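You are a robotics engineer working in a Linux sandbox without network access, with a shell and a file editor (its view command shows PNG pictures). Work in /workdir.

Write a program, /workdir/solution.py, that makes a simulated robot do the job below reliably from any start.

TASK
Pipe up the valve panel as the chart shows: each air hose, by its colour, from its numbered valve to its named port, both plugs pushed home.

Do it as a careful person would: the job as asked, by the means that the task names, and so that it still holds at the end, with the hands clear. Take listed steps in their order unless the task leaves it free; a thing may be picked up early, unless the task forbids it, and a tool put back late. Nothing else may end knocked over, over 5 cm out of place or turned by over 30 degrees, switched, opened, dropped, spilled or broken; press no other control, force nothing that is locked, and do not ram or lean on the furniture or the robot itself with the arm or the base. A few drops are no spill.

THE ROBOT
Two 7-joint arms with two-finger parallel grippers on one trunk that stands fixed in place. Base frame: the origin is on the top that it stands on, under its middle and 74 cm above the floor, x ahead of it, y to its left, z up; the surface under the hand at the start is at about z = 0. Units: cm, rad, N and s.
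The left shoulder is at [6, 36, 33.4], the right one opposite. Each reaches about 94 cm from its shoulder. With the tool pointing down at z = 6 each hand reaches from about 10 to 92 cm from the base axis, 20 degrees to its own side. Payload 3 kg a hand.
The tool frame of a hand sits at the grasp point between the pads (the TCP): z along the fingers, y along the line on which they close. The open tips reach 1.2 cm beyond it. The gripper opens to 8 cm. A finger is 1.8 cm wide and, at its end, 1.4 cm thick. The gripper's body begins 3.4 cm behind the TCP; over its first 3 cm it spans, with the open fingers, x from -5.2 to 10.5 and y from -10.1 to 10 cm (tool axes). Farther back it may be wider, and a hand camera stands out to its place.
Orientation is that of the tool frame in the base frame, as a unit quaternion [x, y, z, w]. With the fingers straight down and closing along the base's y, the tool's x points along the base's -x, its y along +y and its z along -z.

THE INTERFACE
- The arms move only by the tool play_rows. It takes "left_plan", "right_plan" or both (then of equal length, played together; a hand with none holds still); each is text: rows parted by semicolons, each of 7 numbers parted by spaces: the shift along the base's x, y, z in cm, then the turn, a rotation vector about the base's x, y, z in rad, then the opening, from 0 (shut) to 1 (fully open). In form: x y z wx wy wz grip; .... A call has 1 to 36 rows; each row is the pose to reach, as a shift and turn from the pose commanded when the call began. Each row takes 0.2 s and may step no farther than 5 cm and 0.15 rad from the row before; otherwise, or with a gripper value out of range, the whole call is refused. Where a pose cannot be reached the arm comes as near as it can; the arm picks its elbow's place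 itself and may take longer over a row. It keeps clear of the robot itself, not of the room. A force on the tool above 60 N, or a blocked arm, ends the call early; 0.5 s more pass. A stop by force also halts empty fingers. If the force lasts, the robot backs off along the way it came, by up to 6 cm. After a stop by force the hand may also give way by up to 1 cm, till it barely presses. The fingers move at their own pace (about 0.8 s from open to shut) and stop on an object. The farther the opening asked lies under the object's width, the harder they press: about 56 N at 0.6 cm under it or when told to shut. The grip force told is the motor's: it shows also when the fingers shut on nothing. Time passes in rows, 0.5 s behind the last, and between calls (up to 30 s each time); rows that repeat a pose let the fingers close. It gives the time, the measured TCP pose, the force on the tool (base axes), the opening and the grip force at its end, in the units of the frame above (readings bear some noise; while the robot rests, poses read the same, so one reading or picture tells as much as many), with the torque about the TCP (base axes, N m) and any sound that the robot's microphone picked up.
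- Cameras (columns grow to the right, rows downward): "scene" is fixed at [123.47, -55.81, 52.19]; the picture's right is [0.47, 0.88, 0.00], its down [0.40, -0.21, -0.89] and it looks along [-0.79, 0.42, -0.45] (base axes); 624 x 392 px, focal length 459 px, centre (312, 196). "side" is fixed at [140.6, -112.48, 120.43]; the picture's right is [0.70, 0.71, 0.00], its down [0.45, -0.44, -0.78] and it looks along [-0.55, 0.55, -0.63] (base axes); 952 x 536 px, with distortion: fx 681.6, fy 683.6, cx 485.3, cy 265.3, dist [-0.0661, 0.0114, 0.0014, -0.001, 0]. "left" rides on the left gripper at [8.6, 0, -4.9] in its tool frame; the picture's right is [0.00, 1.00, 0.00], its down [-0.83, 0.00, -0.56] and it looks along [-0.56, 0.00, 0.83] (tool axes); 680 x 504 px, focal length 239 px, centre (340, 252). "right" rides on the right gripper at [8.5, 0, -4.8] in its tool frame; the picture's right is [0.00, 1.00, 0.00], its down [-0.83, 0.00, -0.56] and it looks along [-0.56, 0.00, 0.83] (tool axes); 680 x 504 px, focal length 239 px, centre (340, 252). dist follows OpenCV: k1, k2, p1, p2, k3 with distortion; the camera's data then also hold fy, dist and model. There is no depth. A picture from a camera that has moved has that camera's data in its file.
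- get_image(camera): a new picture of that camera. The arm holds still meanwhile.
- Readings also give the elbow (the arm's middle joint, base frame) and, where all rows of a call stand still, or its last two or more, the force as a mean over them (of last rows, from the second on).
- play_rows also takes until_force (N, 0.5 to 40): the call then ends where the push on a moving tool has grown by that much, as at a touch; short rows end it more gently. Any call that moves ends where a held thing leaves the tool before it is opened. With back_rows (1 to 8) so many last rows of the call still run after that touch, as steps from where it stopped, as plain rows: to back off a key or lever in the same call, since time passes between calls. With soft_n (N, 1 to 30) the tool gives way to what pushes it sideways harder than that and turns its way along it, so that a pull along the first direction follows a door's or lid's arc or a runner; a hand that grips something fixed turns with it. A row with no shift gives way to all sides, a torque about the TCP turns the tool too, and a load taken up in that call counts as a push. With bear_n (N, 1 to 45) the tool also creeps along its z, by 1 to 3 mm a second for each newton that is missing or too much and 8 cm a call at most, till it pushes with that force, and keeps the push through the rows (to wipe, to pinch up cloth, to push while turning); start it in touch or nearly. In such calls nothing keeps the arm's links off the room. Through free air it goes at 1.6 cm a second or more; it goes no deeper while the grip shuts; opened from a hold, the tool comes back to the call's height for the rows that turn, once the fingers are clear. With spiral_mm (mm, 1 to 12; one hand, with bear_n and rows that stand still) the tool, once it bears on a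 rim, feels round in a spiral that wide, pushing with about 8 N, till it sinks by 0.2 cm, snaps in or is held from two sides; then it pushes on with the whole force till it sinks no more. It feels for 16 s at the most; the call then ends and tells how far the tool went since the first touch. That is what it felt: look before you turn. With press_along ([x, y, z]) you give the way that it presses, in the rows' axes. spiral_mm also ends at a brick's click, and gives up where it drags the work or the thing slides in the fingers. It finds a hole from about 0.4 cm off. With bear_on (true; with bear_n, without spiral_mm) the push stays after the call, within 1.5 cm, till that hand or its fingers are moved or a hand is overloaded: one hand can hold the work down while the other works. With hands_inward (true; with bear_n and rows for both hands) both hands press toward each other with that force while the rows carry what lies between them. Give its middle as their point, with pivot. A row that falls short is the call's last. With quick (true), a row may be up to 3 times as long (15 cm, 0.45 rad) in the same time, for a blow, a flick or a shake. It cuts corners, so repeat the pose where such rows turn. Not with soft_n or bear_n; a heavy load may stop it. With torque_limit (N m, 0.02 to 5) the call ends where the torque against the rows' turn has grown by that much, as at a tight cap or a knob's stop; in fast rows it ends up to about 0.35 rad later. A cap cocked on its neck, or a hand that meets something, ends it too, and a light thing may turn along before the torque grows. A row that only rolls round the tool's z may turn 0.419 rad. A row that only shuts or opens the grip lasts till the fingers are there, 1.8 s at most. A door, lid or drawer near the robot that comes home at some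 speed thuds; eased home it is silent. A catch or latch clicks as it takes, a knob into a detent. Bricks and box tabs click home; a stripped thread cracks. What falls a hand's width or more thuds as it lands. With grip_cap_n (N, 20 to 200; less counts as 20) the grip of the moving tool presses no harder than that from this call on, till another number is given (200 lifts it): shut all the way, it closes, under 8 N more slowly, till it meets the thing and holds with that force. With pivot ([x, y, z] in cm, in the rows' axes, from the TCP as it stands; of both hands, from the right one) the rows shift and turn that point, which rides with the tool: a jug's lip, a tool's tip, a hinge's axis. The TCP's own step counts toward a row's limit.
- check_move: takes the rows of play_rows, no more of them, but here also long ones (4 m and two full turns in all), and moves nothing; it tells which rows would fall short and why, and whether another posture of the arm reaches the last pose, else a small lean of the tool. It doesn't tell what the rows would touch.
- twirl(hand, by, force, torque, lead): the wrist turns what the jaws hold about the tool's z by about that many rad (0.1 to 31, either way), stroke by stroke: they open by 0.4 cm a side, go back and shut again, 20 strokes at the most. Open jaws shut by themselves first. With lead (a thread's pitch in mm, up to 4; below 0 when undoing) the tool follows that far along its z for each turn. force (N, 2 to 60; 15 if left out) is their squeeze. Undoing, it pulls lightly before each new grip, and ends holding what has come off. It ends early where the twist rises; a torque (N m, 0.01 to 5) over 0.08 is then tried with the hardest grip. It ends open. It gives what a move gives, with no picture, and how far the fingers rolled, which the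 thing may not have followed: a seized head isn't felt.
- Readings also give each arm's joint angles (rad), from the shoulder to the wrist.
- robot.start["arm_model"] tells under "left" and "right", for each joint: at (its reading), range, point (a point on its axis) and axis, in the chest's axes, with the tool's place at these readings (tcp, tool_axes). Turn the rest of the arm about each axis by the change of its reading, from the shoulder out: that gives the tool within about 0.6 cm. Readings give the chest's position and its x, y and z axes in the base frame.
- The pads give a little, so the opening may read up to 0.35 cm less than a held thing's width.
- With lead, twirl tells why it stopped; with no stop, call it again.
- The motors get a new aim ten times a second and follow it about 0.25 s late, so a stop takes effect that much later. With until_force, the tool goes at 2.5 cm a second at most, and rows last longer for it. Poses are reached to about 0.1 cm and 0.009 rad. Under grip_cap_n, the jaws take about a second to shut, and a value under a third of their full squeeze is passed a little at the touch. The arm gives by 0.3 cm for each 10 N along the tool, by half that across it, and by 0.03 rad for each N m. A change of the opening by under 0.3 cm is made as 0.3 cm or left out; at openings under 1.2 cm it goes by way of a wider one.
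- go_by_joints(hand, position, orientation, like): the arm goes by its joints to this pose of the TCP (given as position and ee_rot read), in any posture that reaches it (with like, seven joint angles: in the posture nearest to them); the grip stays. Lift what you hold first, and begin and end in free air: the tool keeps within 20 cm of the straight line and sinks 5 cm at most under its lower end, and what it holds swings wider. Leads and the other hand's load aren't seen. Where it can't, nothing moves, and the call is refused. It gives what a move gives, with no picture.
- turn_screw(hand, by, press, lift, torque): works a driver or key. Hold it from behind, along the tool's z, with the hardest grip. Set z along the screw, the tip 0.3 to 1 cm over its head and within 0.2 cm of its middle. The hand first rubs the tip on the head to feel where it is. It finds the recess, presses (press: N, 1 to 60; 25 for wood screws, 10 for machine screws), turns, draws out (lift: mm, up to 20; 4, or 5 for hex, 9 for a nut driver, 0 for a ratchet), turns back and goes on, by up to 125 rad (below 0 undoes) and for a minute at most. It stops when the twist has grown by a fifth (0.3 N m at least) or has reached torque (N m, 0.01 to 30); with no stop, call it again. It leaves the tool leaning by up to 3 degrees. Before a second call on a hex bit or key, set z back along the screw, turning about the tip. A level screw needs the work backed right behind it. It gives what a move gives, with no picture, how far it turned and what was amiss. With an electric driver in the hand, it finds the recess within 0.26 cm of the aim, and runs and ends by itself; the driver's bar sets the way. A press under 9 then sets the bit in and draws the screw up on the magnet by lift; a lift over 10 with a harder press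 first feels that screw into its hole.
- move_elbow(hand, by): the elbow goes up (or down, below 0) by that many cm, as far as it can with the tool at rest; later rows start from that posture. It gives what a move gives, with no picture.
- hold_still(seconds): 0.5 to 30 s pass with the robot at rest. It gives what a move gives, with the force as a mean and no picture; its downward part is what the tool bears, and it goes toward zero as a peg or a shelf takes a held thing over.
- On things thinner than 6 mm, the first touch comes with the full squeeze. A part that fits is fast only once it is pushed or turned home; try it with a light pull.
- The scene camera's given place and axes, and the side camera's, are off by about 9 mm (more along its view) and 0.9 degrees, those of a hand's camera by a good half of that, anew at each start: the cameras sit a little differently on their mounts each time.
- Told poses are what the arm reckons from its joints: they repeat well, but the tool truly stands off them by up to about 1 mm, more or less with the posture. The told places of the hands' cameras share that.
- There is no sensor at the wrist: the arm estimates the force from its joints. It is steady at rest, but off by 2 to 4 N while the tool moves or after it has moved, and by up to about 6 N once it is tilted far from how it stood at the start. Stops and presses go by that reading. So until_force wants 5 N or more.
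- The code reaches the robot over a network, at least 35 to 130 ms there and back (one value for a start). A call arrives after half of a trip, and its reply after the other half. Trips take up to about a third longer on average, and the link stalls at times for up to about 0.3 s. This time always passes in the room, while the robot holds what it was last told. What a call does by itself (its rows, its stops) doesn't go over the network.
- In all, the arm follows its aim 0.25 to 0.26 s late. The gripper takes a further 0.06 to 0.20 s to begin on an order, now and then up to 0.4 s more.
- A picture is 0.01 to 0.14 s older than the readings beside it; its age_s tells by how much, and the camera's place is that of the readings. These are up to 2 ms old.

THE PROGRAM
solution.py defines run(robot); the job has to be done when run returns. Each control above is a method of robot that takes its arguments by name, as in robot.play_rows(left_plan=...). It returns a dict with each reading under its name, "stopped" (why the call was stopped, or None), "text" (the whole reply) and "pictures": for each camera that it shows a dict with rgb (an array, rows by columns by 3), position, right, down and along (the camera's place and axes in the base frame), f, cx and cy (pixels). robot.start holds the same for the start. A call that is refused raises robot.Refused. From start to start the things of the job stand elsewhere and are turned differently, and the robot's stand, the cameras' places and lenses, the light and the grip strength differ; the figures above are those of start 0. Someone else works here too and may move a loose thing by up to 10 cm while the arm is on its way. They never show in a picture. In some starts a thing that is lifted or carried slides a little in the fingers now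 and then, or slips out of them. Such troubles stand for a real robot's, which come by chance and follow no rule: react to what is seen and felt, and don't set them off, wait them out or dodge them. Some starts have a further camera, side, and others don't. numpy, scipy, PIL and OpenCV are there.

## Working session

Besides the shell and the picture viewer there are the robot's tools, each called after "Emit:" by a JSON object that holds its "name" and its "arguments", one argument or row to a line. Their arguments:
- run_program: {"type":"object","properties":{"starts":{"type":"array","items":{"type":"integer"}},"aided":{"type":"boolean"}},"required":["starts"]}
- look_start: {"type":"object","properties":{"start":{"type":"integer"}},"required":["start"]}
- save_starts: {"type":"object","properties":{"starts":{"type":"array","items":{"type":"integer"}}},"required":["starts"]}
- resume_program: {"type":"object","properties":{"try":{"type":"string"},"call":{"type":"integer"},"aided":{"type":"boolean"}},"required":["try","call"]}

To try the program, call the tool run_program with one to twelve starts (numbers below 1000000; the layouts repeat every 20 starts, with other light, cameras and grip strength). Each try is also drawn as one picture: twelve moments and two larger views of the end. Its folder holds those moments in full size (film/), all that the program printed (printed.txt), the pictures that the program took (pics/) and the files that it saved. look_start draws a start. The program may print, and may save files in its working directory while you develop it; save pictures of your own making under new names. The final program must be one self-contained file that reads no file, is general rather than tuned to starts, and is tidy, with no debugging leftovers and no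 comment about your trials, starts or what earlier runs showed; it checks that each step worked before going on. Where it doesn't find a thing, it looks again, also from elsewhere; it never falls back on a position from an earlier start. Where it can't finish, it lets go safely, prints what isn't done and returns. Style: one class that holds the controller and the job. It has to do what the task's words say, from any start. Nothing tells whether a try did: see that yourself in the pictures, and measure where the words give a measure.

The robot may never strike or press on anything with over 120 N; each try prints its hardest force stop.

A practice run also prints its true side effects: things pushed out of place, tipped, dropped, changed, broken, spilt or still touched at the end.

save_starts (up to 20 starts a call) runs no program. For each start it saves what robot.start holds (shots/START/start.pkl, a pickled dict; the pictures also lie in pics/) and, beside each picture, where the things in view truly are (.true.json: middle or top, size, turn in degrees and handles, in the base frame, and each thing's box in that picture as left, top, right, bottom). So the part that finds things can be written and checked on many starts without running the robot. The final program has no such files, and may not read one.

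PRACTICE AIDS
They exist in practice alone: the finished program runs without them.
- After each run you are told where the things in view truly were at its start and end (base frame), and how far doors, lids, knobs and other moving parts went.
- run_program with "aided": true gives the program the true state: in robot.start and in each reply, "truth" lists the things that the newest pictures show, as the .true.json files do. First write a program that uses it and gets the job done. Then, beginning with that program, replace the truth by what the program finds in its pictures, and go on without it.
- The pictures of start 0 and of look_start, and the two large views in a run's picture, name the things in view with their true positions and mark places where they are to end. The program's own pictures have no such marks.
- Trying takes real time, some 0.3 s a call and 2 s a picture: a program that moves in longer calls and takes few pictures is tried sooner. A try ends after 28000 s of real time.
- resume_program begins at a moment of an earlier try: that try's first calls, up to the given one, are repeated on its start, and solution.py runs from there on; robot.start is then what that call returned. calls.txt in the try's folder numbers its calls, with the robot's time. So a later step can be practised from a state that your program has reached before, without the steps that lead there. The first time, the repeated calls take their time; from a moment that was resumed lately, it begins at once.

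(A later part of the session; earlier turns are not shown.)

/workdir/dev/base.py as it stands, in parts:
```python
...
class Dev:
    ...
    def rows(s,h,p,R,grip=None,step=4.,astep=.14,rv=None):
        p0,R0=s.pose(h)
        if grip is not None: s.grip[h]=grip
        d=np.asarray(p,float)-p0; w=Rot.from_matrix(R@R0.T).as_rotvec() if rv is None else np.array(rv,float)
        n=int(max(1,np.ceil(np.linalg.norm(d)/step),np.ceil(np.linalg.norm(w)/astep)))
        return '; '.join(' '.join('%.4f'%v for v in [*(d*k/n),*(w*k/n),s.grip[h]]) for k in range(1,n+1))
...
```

Emit:
{"name": "run_program", "arguments": {
  "starts": [100,101,102,103,104,105,106,107,108,109]
}}

```text
start 100: the program ran to its end; ended at 1441 s after 607 calls; force stops 0; side effects: none; picture: runs/016_start100/film.png
truly, at the start (base frame, cm): blue air hose middle [56.7, -13.9, 0.4]; blue hose plug middle [27.9, -7.8, 1.2], turned 84.0 degrees; blue hose plug middle [86.3, -16.9, 0.7], turned -133.0 degrees; red air hose middle [42.5, -22.4, 0.3]; red hose plug middle [11.4, -16.2, 0.7], turned -167.0 degrees; red hose plug middle [73.6, -28.6, 0.7], turned 166.0 degrees; yellow air hose middle [40.9, 1.4, 0.3]; yellow hose plug middle [9.7, 4.9, 0.7], turned -102.0 degrees; yellow hose plug middle [72.1, -4.1, 0.7], turned -165.0 degrees; green air hose middle [47.0, -19.6, 0.3]; green hose plug middle [15.8, -15.8, 0.7], turned -39.0 degrees; green hose plug middle [77.6, -19.9, 0.7], turned -69.0 degrees; black air hose middle [52.1, -5.4, 0.3]; black hose plug middle [21.6, 2.1, 0.7], turned 107.0 degrees; black hose plug middle [83.5, -6.9, 0.7], turned -171.0 degrees; white air hose middle [48.1, -23.1, 0.5]
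truly, at the end (base frame, cm): blue air hose middle [44.3, -9.9, 1.4]; blue hose plug middle [23.9, 6.0, 4.0], turned -8.0 degrees; blue hose plug middle [65.8, -1.3, 4.0], turned -29.0 degrees; red air hose middle [41.3, -12.1, 2.2]; red hose plug middle [28.0, 5.3, 4.0], turned -110.0 degrees; red hose plug middle [57.6, 0.2, 4.0], turned -10.0 degrees; yellow air hose middle [39.8, -10.0, 1.7]; yellow hose plug middle [32.1, 4.6, 4.0], turned -111.0 degrees; yellow hose plug middle [61.7, -0.6, 4.0], turned 31.0 degrees; green air hose middle [52.7, -12.7, 2.0]; green hose plug middle [36.3, 3.8, 4.0], turned 6.0 degrees; green hose plug middle [74.1, -2.7, 4.0], turned -57.0 degrees; black air hose middle [56.9, -10.6, 2.6]; black hose plug middle [40.4, 3.1, 4.0], turned -10.0 degrees; black hose plug middle [70.0, -2.0, 4.0], turned -9.0 degrees; white air hose middle [62.3, -14.2, 2.0]

start 101: the program ran to its end; ended at 1229 s after 536 calls; force stops 0; side effects: none; picture: runs/016_start101/film.png
truly, at the start (base frame, cm): blue air hose middle [33.5, -12.4, -0.5]; blue hose plug middle [25.5, 18.3, -0.2], turned 131.0 degrees; blue hose plug middle [41.4, -43.1, -0.2], turned -56.0 degrees; red air hose middle [23.7, -12.4, -0.4]; red hose plug middle [10.8, 16.0, -0.2], turned -61.0 degrees; red hose plug middle [33.8, -42.4, -0.2], turned 121.0 degrees; yellow air hose middle [38.9, 2.7, -0.5]; yellow hose plug middle [36.4, 34.3, -0.2], turned -26.0 degrees; yellow hose plug middle [41.4, -28.8, -0.2], turned 155.0 degrees; green air hose middle [23.8, -6.7, -0.4]; green hose plug middle [21.1, 24.2, -0.2], turned -119.0 degrees; green hose plug middle [27.5, -37.1, -0.2], turned -166.0 degrees; black air hose middle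 [33.5, -5.9, -0.4]; black hose plug middle [30.9, 25.3, -0.2], turned -8.0 degrees; black hose plug middle [38.7, -37.1, -0.2], turned -85.0 degrees; white air hose middle [19.4, -5.5, -0.5]
truly, at the end (base frame, cm): blue air hose middle [30.2, 1.0, 0.7]; blue hose plug middle [39.2, 25.5, 3.1], turned 12.0 degrees; blue hose plug middle [43.5, -16.9, 3.1], turned 135.0 degrees; red air hose middle [28.6, 0.1, 1.1]; red hose plug middle [39.6, 21.3, 3.1], turned -35.0 degrees; red hose plug middle [42.7, -8.5, 3.1], turned -122.0 degrees; yellow air hose middle [32.4, 4.2, 0.7]; yellow hose plug middle [40.0, 17.2, 3.1], turned 76.0 degrees; yellow hose plug middle [43.1, -12.7, 3.1], turned -141.0 degrees; green air hose middle [29.1, -6.5, 1.0]; green hose plug middle [40.5, 13.0, 3.1], turned -32.0 degrees; green hose plug middle [44.4, -25.2, 3.1], turned 169.0 degrees; black air hose middle [34.3, -5.9, 0.7]; black hose plug middle [40.9, 8.8, 3.1], turned -85.0 degrees; black hose plug middle [44.0, -21.1, 3.1], turned -108.0 degrees; white air hose middle [29.8, -15.2, 0.9]

start 102: the program ran to its end; ended at 1398 s after 581 calls; force stops 0; side effects: none; picture: runs/016_start102/film.png
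truly, at the start (base frame, cm): blue air hose middle [35.1, 18.4, 0.4]; blue hose plug middle [45.2, 48.1, 0.6], turned -104.0 degrees; blue hose plug middle [22.5, -10.3, 0.6], turned -113.0 degrees; red air hose middle [22.2, 22.4, 0.3]; red hose plug middle [29.3, 53.2, 0.6], turned 115.0 degrees; red hose plug middle [12.7, -7.7, 0.6], turned 58.0 degrees; yellow air hose middle [37.5, 1.5, 0.3]; yellow hose plug middle [47.3, 31.6, 0.6], turned 32.0 degrees; yellow hose plug middle [27.6, -28.7, 0.6], turned 111.0 degrees; green air hose middle [30.0, 10.2, 0.3]; green hose plug middle [35.4, 41.1, 0.6], turned 5.0 degrees; green hose plug middle [23.8, -19.7, 0.6], turned -47.0 degrees; black air hose middle [37.0, 13.4, 0.7]; black hose plug middle [44.3, 42.8, 0.6], turned 61.0 degrees; black hose plug middle [34.2, -16.8, 0.6], turned 146.0 degrees; white air hose middle [19.4, 10.3, 0.5]
truly, at the end (base frame, cm): blue air hose middle [35.3, 17.6, 1.6]; blue hose plug middle [51.3, 37.4, 3.9], turned -29.0 degrees; blue hose plug middle [43.6, -4.4, 4.0], turned -36.0 degrees; red air hose middle [33.3, 21.7, 2.0]; red hose plug middle [50.6, 33.3, 4.0], turned 157.0 degrees; red hose plug middle [45.2, 3.8, 3.9], turned -150.0 degrees; yellow air hose middle [34.5, 11.4, 1.5]; yellow hose plug middle [49.9, 29.2, 3.9], turned 77.0 degrees; yellow hose plug middle [44.4, -0.3, 3.9], turned -106.0 degrees; green air hose middle [32.5, 8.9, 1.7]; green hose plug middle [49.1, 25.0, 3.9], turned -13.0 degrees; green hose plug middle [42.1, -12.7, 3.9], turned -152.0 degrees; black air hose middle [32.9, 12.0, 1.5]; black hose plug middle [48.4, 20.9, 3.9], turned 78.0 degrees; black hose plug middle [42.8, -8.6, 3.9], turned -114.0 degrees; white air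 hose middle [32.2, 1.7, 1.9]

start 103: the program ran to its end; ended at 1250 s after 551 calls; force stops 0; side effects: none; picture: runs/016_start103/film.png
truly, at the start (base frame, cm): blue air hose middle [29.0, -16.6, -0.2]; blue hose plug middle [25.8, 13.8, 0.1], turned -153.0 degrees; blue hose plug middle [37.8, -46.7, 0.1], turned -14.0 degrees; red air hose middle [18.9, 10.0, -0.3]; red hose plug middle [23.9, 40.9, 0.1], turned -170.0 degrees; red hose plug middle [17.1, -20.9, 0.1], turned 172.0 degrees; yellow air hose middle [36.0, 7.3, -0.2]; yellow hose plug middle [41.4, 38.6, 0.1], turned 44.0 degrees; yellow hose plug middle [28.6, -23.4, 0.1], turned -112.0 degrees; green air hose middle [28.4, 4.3, -0.3]; green hose plug middle [32.6, 34.7, 0.1], turned -42.0 degrees; green hose plug middle [23.4, -26.5, 0.1], turned -175.0 degrees; black air hose middle [38.2, -4.5, -0.2]; black hose plug middle [35.1, 23.9, 0.1], turned -49.0 degrees; black hose plug middle [37.2, -34.0, 0.1], turned -146.0 degrees; white air hose middle [22.4, -6.2, -0.3]
truly, at the end (base frame, cm): blue air hose middle [30.7, 2.3, 1.6]; blue hose plug middle [44.5, 24.8, 3.3], turned 9.0 degrees; blue hose plug middle [41.0, -17.7, 3.3], turned 153.0 degrees; red air hose middle [28.0, 7.0, 1.6]; red hose plug middle [44.2, 20.6, 3.4], turned -158.0 degrees; red hose plug middle [41.7, -9.3, 3.3], turned -162.0 degrees; yellow air hose middle [30.0, 5.2, 0.8]; yellow hose plug middle [43.8, 16.4, 3.4], turned -124.0 degrees; yellow hose plug middle [41.3, -13.5, 3.3], turned 124.0 degrees; green air hose middle [29.8, -2.7, 1.2]; green hose plug middle [43.5, 12.2, 3.3], turned -52.0 degrees; green hose plug middle [40.3, -26.0, 3.3], turned 109.0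 degrees; black air hose middle [28.4, -4.2, 1.1]; black hose plug middle [43.1, 8.0, 3.3], turned -51.0 degrees; black hose plug middle [40.7, -21.8, 3.3], turned -104.0 degrees; white air hose middle [27.8, -15.6, 1.5]

start 104: the program ran to its end; ended at 1434 s after 603 calls; force stops 0; side effects: none; picture: runs/016_start104/film.png
truly, at the start (base frame, cm): blue air hose middle [42.8, -12.0, 0.0]; blue hose plug middle [72.8, -22.4, 0.3], turned -4.0 degrees; blue hose plug middle [12.8, -1.7, 0.3], turned 141.0 degrees; red air hose middle [46.1, 4.4, 0.0]; red hose plug middle [77.5, 1.7, 0.3], turned 62.0 degrees; red hose plug middle [15.2, 11.3, 0.3], turned -52.0 degrees; yellow air hose middle [63.4, -16.6, 0.1]; yellow hose plug middle [91.0, -29.4, 0.3], turned -93.0 degrees; yellow hose plug middle [32.6, -15.1, 0.3], turned -172.0 degrees; green air hose middle [61.0, -5.6, 0.3]; green hose plug middle [90.8, -15.7, 0.3], turned 57.0 degrees; green hose plug middle [31.2, 4.6, 0.3], turned -34.0 degrees; black air hose middle [49.3, -12.7, 0.2]; black hose plug middle [80.0, -17.8, 0.3], turned -93.0 degrees; black hose plug middle [18.3, -7.6, 0.3], turned 34.0 degrees; white air hose middle [46.4, 0.3, 0.0]
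truly, at the end (base frame, cm): blue air hose middle [62.4, -9.6, 1.7]; blue hose plug middle [80.3, -26.4, 3.7], turned 41.0 degrees; blue hose plug middle [38.8, -17.1, 3.6], turned 79.0 degrees; red air hose middle [61.1, -7.9, 1.3]; red hose plug middle [76.2, -25.5, 3.6], turned -126.0 degrees; red hose plug middle [46.9, -18.9, 3.6], turned -105.0 degrees; yellow air hose middle [55.1, -7.7, 1.4]; yellow hose plug middle [72.1, -24.6, 3.6], turned 168.0 degrees; yellow hose plug middle [42.8, -18.0, 3.6], turned 168.0 degrees; green air hose middle [54.5, -8.4, 1.1]; green hose plug middle [68.0, -23.7, 3.6], turned -17.0 degrees; green hose plug middle [30.6, -15.3, 3.6], turned 119.0 degrees; black air hose middle [52.1, -7.1, 1.9]; black hose plug middle [63.9, -22.8, 3.6], turned -21.0 degrees; black hose plug middle [34.7, -16.2, 3.7], turned 168.0 degrees; white air hose middle [45.2, -4.7, 1.5]

start 105: the program ran to its end; ended at 1440 s after 635 calls; force stops 0; side effects: none; picture: runs/016_start105/film.png
truly, at the start (base frame, cm): blue air hose middle [39.0, -15.0, -0.4]; blue hose plug middle [7.8, -9.9, -0.1], turned 141.0 degrees; blue hose plug middle [69.9, -21.8, -0.1], turned -107.0 degrees; red air hose middle [50.5, -32.7, -0.4]; red hose plug middle [25.4, -15.7, 0.0], turned -32.0 degrees; red hose plug middle [78.4, -34.3, -0.1], turned -82.0 degrees; yellow air hose middle [54.2, -11.3, -0.4]; yellow hose plug middle [25.2, -1.4, -0.1], turned 1.0 degrees; yellow hose plug middle [84.0, -17.7, -0.1], turned 52.0 degrees; green air hose middle [48.2, -17.2, -0.3]; green hose plug middle [17.2, -10.6, -0.1], turned 166.0 degrees; green hose plug middle [78.9, -24.6, -0.1], turned -142.0 degrees; black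 air hose middle [42.7, -4.5, -0.4]; black hose plug middle [13.6, 2.8, -0.1], turned -67.0 degrees; black hose plug middle [72.3, -8.7, -0.1], turned -85.0 degrees; white air hose middle [45.0, -23.6, -0.4]
truly, at the end (base frame, cm): blue air hose middle [39.6, -11.9, 1.0]; blue hose plug middle [19.5, 5.1, 3.2], turned 170.0 degrees; blue hose plug middle [61.0, -4.7, 3.2], turned 168.0 degrees; red air hose middle [36.1, -14.0, 1.0]; red hose plug middle [23.6, 4.1, 3.2], turned 85.0 degrees; red hose plug middle [52.8, -2.7, 3.2], turned -146.0 degrees; yellow air hose middle [39.5, -13.8, 0.7]; yellow hose plug middle [27.7, 3.2, 3.2], turned 83.0 degrees; yellow hose plug middle [56.9, -3.7, 3.2], turned -150.0 degrees; green air hose middle [46.6, -15.2, 1.1]; green hose plug middle [31.8, 2.2, 3.2], turned 18.0 degrees; green hose plug middle [69.1, -6.6, 3.2], turned 175.0 degrees; black air hose middle [47.2, -12.3, 1.2]; black hose plug middle [35.9, 1.2, 3.2], turned -13.0 degrees; black hose plug middle [65.1, -5.6, 3.2], turned -14.0 degrees; white air hose middle [54.8, -17.1, 1.4]

start 106: the program ran to its end; ended at 1368 s after 567 calls; force stops 0; side effects: none; picture: runs/016_start106/film.png
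truly, at the start (base frame, cm): blue air hose middle [50.1, -12.8, 0.3]; blue hose plug middle [19.2, -11.6, 0.6], turned -132.0 degrees; blue hose plug middle [77.7, -25.3, 0.6], turned -51.0 degrees; red air hose middle [36.5, -26.6, 0.2]; red hose plug middle [10.4, -11.8, 0.6], turned -122.0 degrees; red hose plug middle [65.3, -26.9, 0.6], turned -101.0 degrees; yellow air hose middle [37.3, -0.9, 0.2]; yellow hose plug middle [7.3, 9.3, 0.6], turned 143.0 degrees; yellow hose plug middle [67.3, -10.7, 0.6], turned -133.0 degrees; green air hose middle [58.2, -20.5, 0.2]; green hose plug middle [30.7, -12.6, 0.6], turned 76.0 degrees; green hose plug middle [88.1, -15.9, 0.6], turned 64.0 degrees; black air hose middle [55.1, -6.4, 0.4]; black hose plug middle [24.5, 1.3, 0.6], turned -122.0 degrees; black hose plug middle [86.3, -11.4, 0.6], turned 132.0 degrees; white air hose middle [42.3, -6.9, 0.7]
truly, at the end (base frame, cm): blue air hose middle [41.9, -10.2, 1.7]; blue hose plug middle [22.5, 6.0, 3.8], turned 153.0 degrees; blue hose plug middle [64.5, -1.3, 3.9], turned 93.0 degrees; red air hose middle [41.0, -11.4, 1.7]; red hose plug middle [26.7, 5.3, 3.9], turned -152.0 degrees; red hose plug middle [56.2, 0.1, 3.9], turned -26.0 degrees; yellow air hose middle [51.4, -3.9, 1.3]; yellow hose plug middle [30.8, 4.6, 3.8], turned -9.0 degrees; yellow hose plug middle [60.3, -0.6, 3.9], turned -9.0 degrees; green air hose middle [54.2, -12.4, 1.8]; green hose plug middle [34.9, 3.8, 3.8], turned 141.0 degrees; green hose plug middle [72.7, -2.8, 3.9], turned -177.0 degrees; black air hose middle [50.2, -13.3, 1.4]; black hose plug middle [39.1, 3.1, 3.9], turned -41.0 degrees; black hose plug middle [68.6, -2.0, 3.9], turned -136.0 degrees;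 white air hose middle [59.4, -12.5, 1.7]

start 107: the program ran to its end; ended at 1714 s after 726 calls; force stops 0; side effects: none; picture: runs/016_start107/film.png
truly, at the start (base frame, cm): blue air hose middle [34.6, -27.2, 0.0]; blue hose plug middle [26.1, 1.1, 0.1], turned -3.0 degrees; blue hose plug middle [42.8, -56.2, 0.1], turned 153.0 degrees; red air hose middle [15.8, -7.0, -0.3]; red hose plug middle [15.6, 22.5, 0.1], turned -29.0 degrees; red hose plug middle [17.3, -37.0, 0.1], turned 2.0 degrees; yellow air hose middle [36.8, -6.3, -0.1]; yellow hose plug middle [37.7, 25.3, 0.1], turned 160.0 degrees; yellow hose plug middle [34.9, -37.8, 0.1], turned -90.0 degrees; green air hose middle [25.9, -15.2, -0.3]; green hose plug middle [21.8, 16.1, 0.1], turned 174.0 degrees; green hose plug middle [31.1, -46.4, 0.1], turned 31.0 degrees; black air hose middle [37.9, -20.0, -0.2]; black hose plug middle [34.1, 11.5, 0.1], turned 13.0 degrees; black hose plug middle [41.2, -51.5, 0.1], turned 140.0 degrees; white air hose middle [24.2, -23.5, -0.3]
truly, at the end (base frame, cm): blue air hose middle [29.1, -11.6, 1.3]; blue hose plug middle [38.5, 12.8, 3.3], turned 1.0 degrees; blue hose plug middle [43.5, -29.5, 3.4], turned -95.0 degrees; red air hose middle [28.3, -12.2, 1.8]; red hose plug middle [39.0, 8.6, 3.3], turned 156.0 degrees; red hose plug middle [42.4, -21.2, 3.4], turned 89.0 degrees; yellow air hose middle [28.7, -12.0, 1.0]; yellow hose plug middle [39.5, 4.5, 3.4], turned -78.0 degrees; yellow hose plug middle [42.9, -25.3, 3.4], turned -96.0 degrees; green air hose middle [29.3, -20.9, 1.4]; green hose plug middle [40.0, 0.3, 3.4], turned 74.0 degrees; green hose plug middle [44.4, -37.8, 3.4], turned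 -79.0 degrees; black air hose middle [31.1, -23.7, 0.8]; black hose plug middle [40.4, -3.9, 3.4], turned 75.0 degrees; black hose plug middle [44.0, -33.7, 3.4], turned -73.0 degrees; white air hose middle [29.8, -27.8, 1.2]

start 108: the program ran to its end; ended at 1739 s after 723 calls; force stops 0; side effects: none; picture: runs/016_start108/film.png
truly, at the start (base frame, cm): blue air hose middle [43.4, 5.5, -0.2]; blue hose plug middle [52.5, 35.7, 0.1], turned -29.0 degrees; blue hose plug middle [35.8, -25.1, 0.1], turned 28.0 degrees; red air hose middle [12.7, 7.0, -0.2]; red hose plug middle [25.4, 34.4, 0.1], turned -54.0 degrees; red hose plug middle [0.6, -21.1, 0.1], turned -45.0 degrees; yellow air hose middle [38.2, 0.0, 0.1]; yellow hose plug middle [39.5, 27.2, 0.2], turned -43.0 degrees; yellow hose plug middle [25.3, -28.3, 0.1], turned 29.0 degrees; green air hose middle [19.5, 5.5, -0.2]; green hose plug middle [35.1, 32.2, 0.1], turned 7.0 degrees; green hose plug middle [16.9, -23.2, 0.1], turned -143.0 degrees; black air hose middle [38.1, -1.9, -0.2]; black hose plug middle [44.7, 29.1, 0.1], turned 49.0 degrees; black hose plug middle [31.4, -32.9, 0.1], turned 119.0 degrees; white air hose middle [23.6, 14.5, -0.1]
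truly, at the end (base frame, cm): blue air hose middle [32.9, 7.2, 1.0]; blue hose plug middle [49.5, 27.7, 3.4], turned -102.0 degrees; blue hose plug middle [40.3, -13.9, 3.4], turned -102.0 degrees; red air hose middle [32.4, 6.6, 2.5]; red hose plug middle [48.6, 23.6, 3.4], turned -77.0 degrees; red hose plug middle [42.1, -5.7, 3.5], turned 78.0 degrees; yellow air hose middle [32.2, 10.4, 0.9]; yellow hose plug middle [47.7, 19.5, 3.4], turned 127.0 degrees; yellow hose plug middle [41.2, -9.8, 3.4], turned -173.0 degrees; green air hose middle [29.0, -1.5, 1.5]; green hose plug middle [46.8, 15.4, 3.4], turned -175.0 degrees; green hose plug middle [38.4, -22.1, 3.4], turned 34.0 degrees; black air hose middle [30.1, -0.7, 3.4]; black hose plug middle [45.9, 11.3, 3.4], turned -103.0 degrees; black hose plug middle [39.2, -17.9, 3.4], turned -105.0 degrees; white air hose middle [27.5, -8.5, 1.4]

start 109: the program ran to its end; ended at 1231 s after 552 calls; force stops 0; side effects: none; picture: runs/016_start109/film.png
truly, at the start (base frame, cm): blue air hose middle [31.9, 2.5, -0.3]; blue hose plug middle [21.2, 28.1, 0.1], turned -125.0 degrees; blue hose plug middle [36.6, -27.2, 0.1], turned -142.0 degrees; red air hose middle [19.0, -6.8, -0.2]; red hose plug middle [9.2, 23.1, 0.1], turned 77.0 degrees; red hose plug middle [26.3, -36.8, 0.1], turned -4.0 degrees; yellow air hose middle [34.9, -0.7, -0.3]; yellow hose plug middle [34.7, 30.5, 0.1], turned 34.0 degrees; yellow hose plug middle [39.9, -31.0, 0.1], turned -138.0 degrees; green air hose middle [31.9, -19.8, -0.3]; green hose plug middle [24.5, 11.1, 0.1], turned 99.0 degrees; green hose plug middle [39.4, -50.5, 0.1], turned 99.0 degrees; black air hose middle [41.4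, -7.4, -0.3]; black hose plug middle [36.6, 23.9, 0.1], turned 164.0 degrees; black hose plug middle [46.3, -38.8, 0.1], turned 96.0 degrees; white air hose middle [21.3, -9.3, -0.3]
truly, at the end (base frame, cm): blue air hose middle [31.9, 0.6, 0.8]; blue hose plug middle [40.0, 22.6, 3.4], turned 103.0 degrees; blue hose plug middle [46.9, -19.4, 3.3], turned -144.0 degrees; red air hose middle [28.7, 0.0, 1.2]; red hose plug middle [40.6, 18.5, 3.4], turned 157.0 degrees; red hose plug middle [45.6, -11.1, 3.3], turned -82.0 degrees; yellow air hose middle [34.0, -2.4, 2.8]; yellow hose plug middle [41.3, 14.3, 3.4], turned 100.0 degrees; yellow hose plug middle [46.2, -15.3, 3.3], turned 163.0 degrees; green air hose middle [32.2, -12.4, 1.0]; green hose plug middle [42.0, 10.1, 3.3], turned -79.0 degrees; green hose plug middle [48.3, -27.7, 3.3], turned 133.0 degrees; black air hose middle [31.5, -14.1, 1.2]; black hose plug middle [42.7, 6.0, 3.3], turned -64.0 degrees; black hose plug middle [47.6, -23.6, 3.4], turned 66.0 degrees; white air hose middle [33.6, -19.8, 1.0]
```

```bash
cd /workdir && ls && ls runs | tail -15 && ls runs/016_start100 && ls runs/016_start100/pics | tail -8 && wc -c runs/016_start*/printed.txt && cmp solution.py tmp/final_v4.py && echo same
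```

```text
build.sh
crop.py
dev
final.py
lib.py
mont.py
pics
runs
shots
solution.py
src
start0
tmp
015_start49
015_start53
015_start54
015_start56
015_start57
016_start100
016_start101
016_start102
016_start103
016_start104
016_start105
016_start106
016_start107
016_start108
016_start109
calls.txt
film
film.png
pics
printed.txt
solution.py
644_left.json
644_left.png
662_left.json
662_left.png
665_left.json
665_left.png
667_left.json
667_left.png
0 runs/016_start100/printed.txt
0 runs/016_start101/printed.txt
0 runs/016_start102/printed.txt
0 runs/016_start103/printed.txt
0 runs/016_start104/printed.txt
0 runs/016_start105/printed.txt
0 runs/016_start106/printed.txt
0 runs/016_start107/printed.txt
0 runs/016_start108/printed.txt
0 runs/016_start109/printed.txt
0 total
same
```

```bash
cd /workdir && cat mont.py; tail -8 runs/016_start100/calls.txt | cut -c1-300; ls runs/016_start100/film; grep -il -E "thud|left the tool" runs/016_start*/calls.txt; grep -i -c -E "thud" runs/016_start*/calls.txt; df -h /workdir | tail -1
```

```text
import sys,cv2,numpy as np
out=sys.argv[1]; nc=int(sys.argv[2]); sc=float(sys.argv[3]); fs=sys.argv[4:]
ims=[]
for f in fs:
    i=cv2.imread(f); c=np.zeros((504,680,3),np.uint8)
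    if i.shape[1]>680: i=cv2.resize(i,(680,int(i.shape[0]*680/i.shape[1])),interpolation=cv2.INTER_AREA)
    c[:i.shape[0],:i.shape[1]]=i[:504]
    c=cv2.resize(c,None,fx=sc,fy=sc,interpolation=cv2.INTER_AREA if sc<1 else cv2.INTER_CUBIC)
    cv2.putText(c,f.split('/')[-1][:-4],(3,14),0,.5,(0,255,255),1); ims.append(c)
while len(ims)%nc: ims.append(ims[0]*0)
cv2.imwrite(out,np.vstack([np.hstack(ims[k:k+nc]) for k in range(0,len(ims),nc)]))
600 1430.5 s play_rows
601 1432.9 s play_rows
602 1433.1 s get_image
603 1435.7 s go_by_joints
604 1436.7 s go_by_joints
605 1436.8 s get_image
606 1440.4 s go_by_joints
607 1440.5 s get_image
00_0s.png
01_39s.png
02_91s.png
03_139s.png
04_207s.png
05_332s.png
06_463s.png
07_733s.png
08_857s.png
09_1000s.png
10_1243s.png
11_1441s.png
runs/016_start100/calls.txt:0
runs/016_start101/calls.txt:0
runs/016_start102/calls.txt:0
runs/016_start103/calls.txt:0
runs/016_start104/calls.txt:0
runs/016_start105/calls.txt:0
runs/016_start106/calls.txt:0
runs/016_start107/calls.txt:0
runs/016_start108/calls.txt:0
runs/016_start109/calls.txt:0
/dev/vda        252G  7.2G   74G   9% /
```

View /workdir/runs/016_start100/film.png

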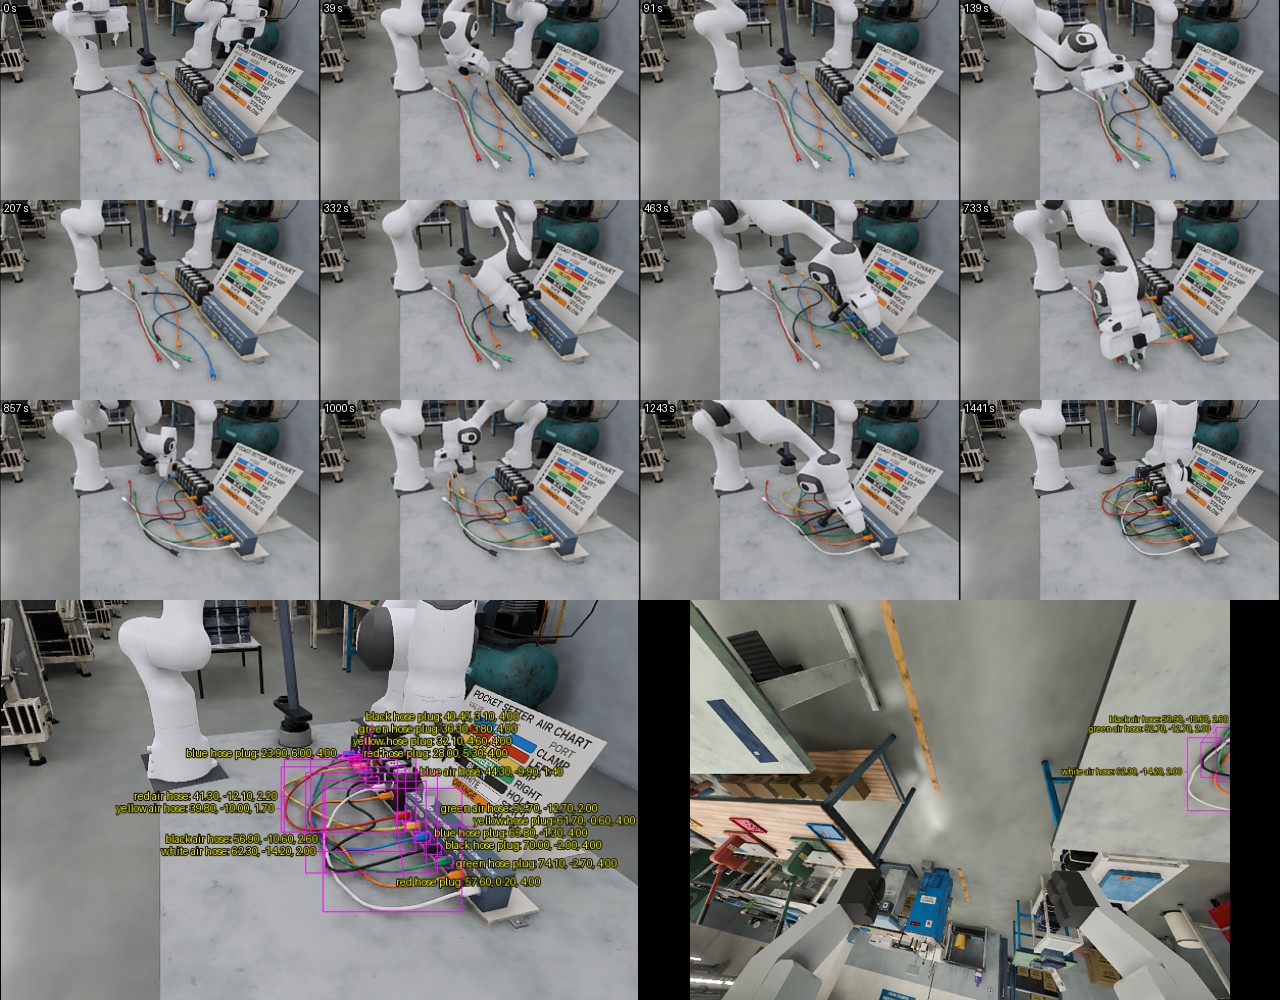

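```bash
cd /workdir && ls runs/016_start100/pics | grep png | head -12; grep -n "def inspect" -A45 solution.py; cat runs/016_start100/pics/667_left.json
```

```text
000_left.png
000_right.png
000_scene.png
000_side.png
006_left.png
007_right.png
014_left.png
016_left.png
019_left.png
022_left.png
025_left.png
028_left.png
1388:    def inspect(self):
1389-        """Looks along the sockets and takes those that show empty off the seated ones."""
1390-        for sockets in np.split(np.arange(2 * ROWS), 2):
1391-            along = (self.panel.sockets[sockets].mean(0) - self.panel.origin) @ self.panel.along
1392-            view = self.look_at(self.panel.sockets[sockets], on_table(self.panel, along, 15, 25))
1393-            if view:
1394-                self.panel.seated -= set(find_rings(view, self.panel, 0.8, 0.8)[0]) & set(sockets)
1395-
1396-    def pipe_up(self):
1397-        """Works on one loose end after another till all plugs have snapped in and still sit."""
1398-        self.find_panel()
1399-        self.study_chart()
1400-        spot = 0
1401-        for _ in range(ROUNDS):
1402-            self.ends = sorted(self.survey(SURVEY_SPOTS[spot % len(SURVEY_SPOTS)]), key=self.urgency)
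1403-            spot = 0 if any(self.work_on(end) for end in self.ends) else spot + 1
1404-            if len(self.panel.seated) == 2 * ROWS:
1405-                self.inspect()
1406-            if len(self.panel.seated) == 2 * ROWS:
1407-                return
1408-            if spot > 2 * len(SURVEY_SPOTS):
1409-                break
1410-        raise RuntimeError("found no way to finish")
1411-
1412-    def unfinished(self):
1413-        """Names the plugs that are not home."""
1414-        if not self.chart:
1415-            return "all hoses"
1416-        return ", ".join(f"the {colour} hose at its {side}" for colour, sockets in self.chart.items()
1417-                         for side, socket in zip(("valve", "port"), sockets)
1418-                         if socket not in self.panel.seated)
1419-
1420-    def do_job(self):
1421-        """Does the job, or else lets go and tells what is left."""
1422-        try:
1423-            self.pipe_up()
1424-        except (RuntimeError, self.robot.Refused) as trouble:
1425-            for hand in HANDS:
1426-                if self.opening[hand] == 0:
1427-                    with suppress(self.robot.Refused):
1428-                        self.let_go(hand)
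1429-            print(f"Not plugged in: {self.unfinished()} ({trouble}).")
1430-
1431-
1432-def run(robot):
1433-    PanelPiper(robot).do_job()
{"position": [67.74, -16.03, 25.13], "right": [-0.8909, 0.4542, 0.0012], "down": [0.3767, 0.7373, 0.5609], "along": [0.2539, 0.5002, -0.8279], "f": 238.7, "cx": 340.0, "cy": 252.0, "age_s": 0.097}
```

```bash
cd /workdir && d=runs/016_start100; python3 mont.py tmp/end100.png 2 1.0 $(ls $d/pics/*.png | tail -2) $d/film/11_*.png $(ls $d/pics/*.png | sed -n 5p)
```

```text
(no output)
```

View /workdir/tmp/end100.png

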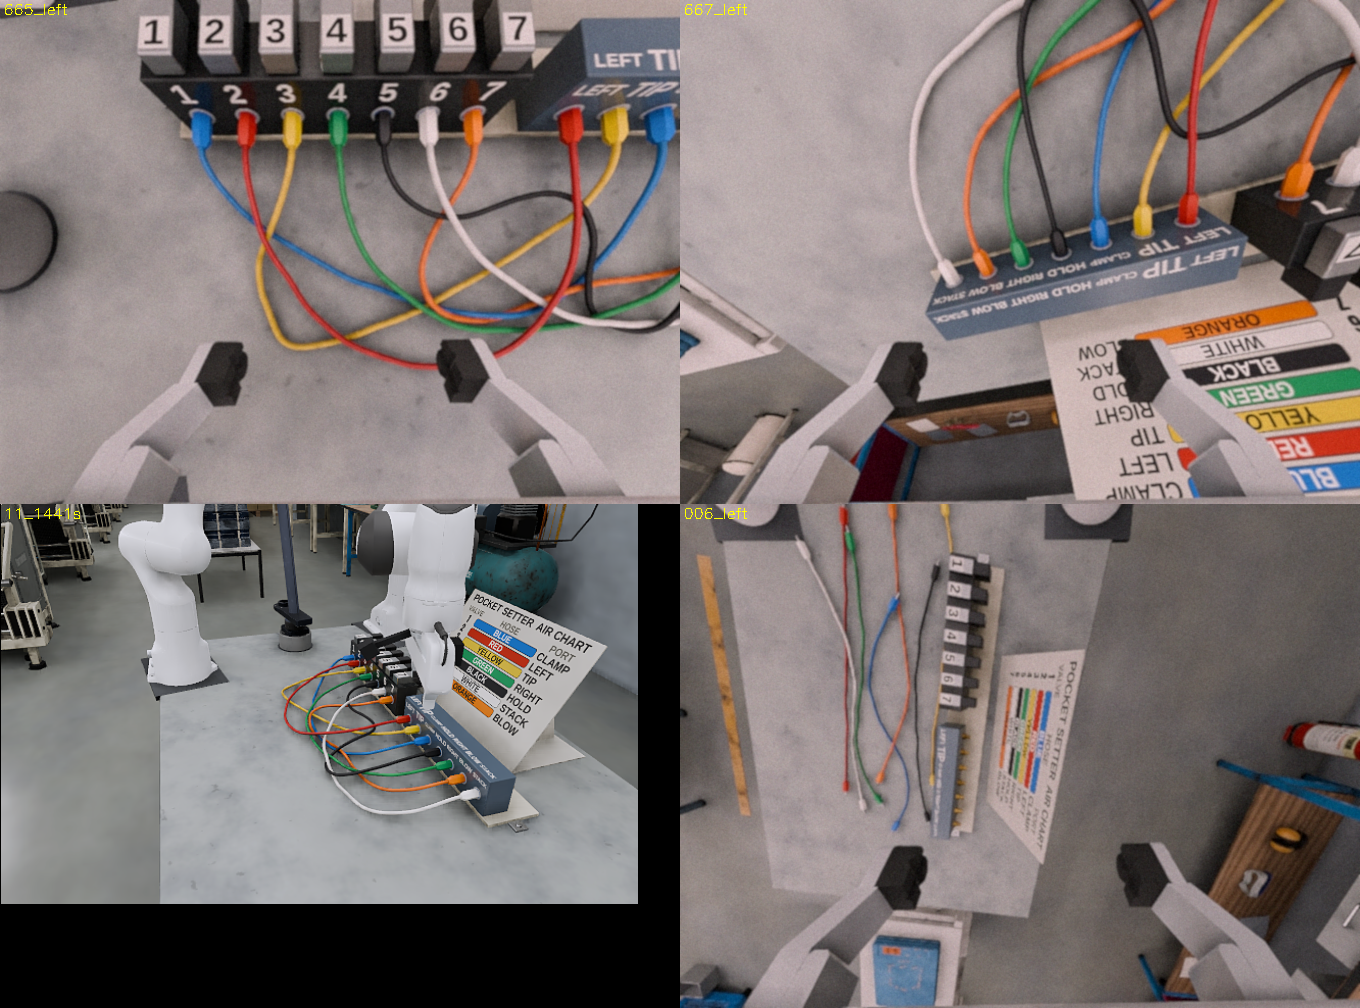

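```bash
cd /workdir && cat > dev/endview.py <<'E'
import sys,glob,cv2,numpy as np,json
out=sys.argv[1]; rows=[]
for d in sys.argv[2:]:
    fs=sorted(glob.glob(d+'/pics/*.png'),key=lambda f:int(f.split('/')[-1].split('_')[0]))[-2:]
    ims=[]
    for f in fs:
        i=cv2.imread(f)[:400]
        ims.append(i)
    s=cv2.imread(sorted(glob.glob(d+'/film/11_*.png'))[0]); s=cv2.resize(s,(640,400))
    cv2.putText(s,d.split('/')[-1],(3,390),0,.7,(0,0,255),2)
    rows.append(np.hstack(ims+[s]))
cv2.imwrite(out,np.vstack(rows))
E
python3 dev/endview.py tmp/endA.png runs/016_start10{1,2,3}; python3 dev/endview.py tmp/endB.png runs/016_start10{4,5,6}; python3 dev/endview.py tmp/endC.png runs/016_start10{7,8,9}
```

```text
(no output)
```

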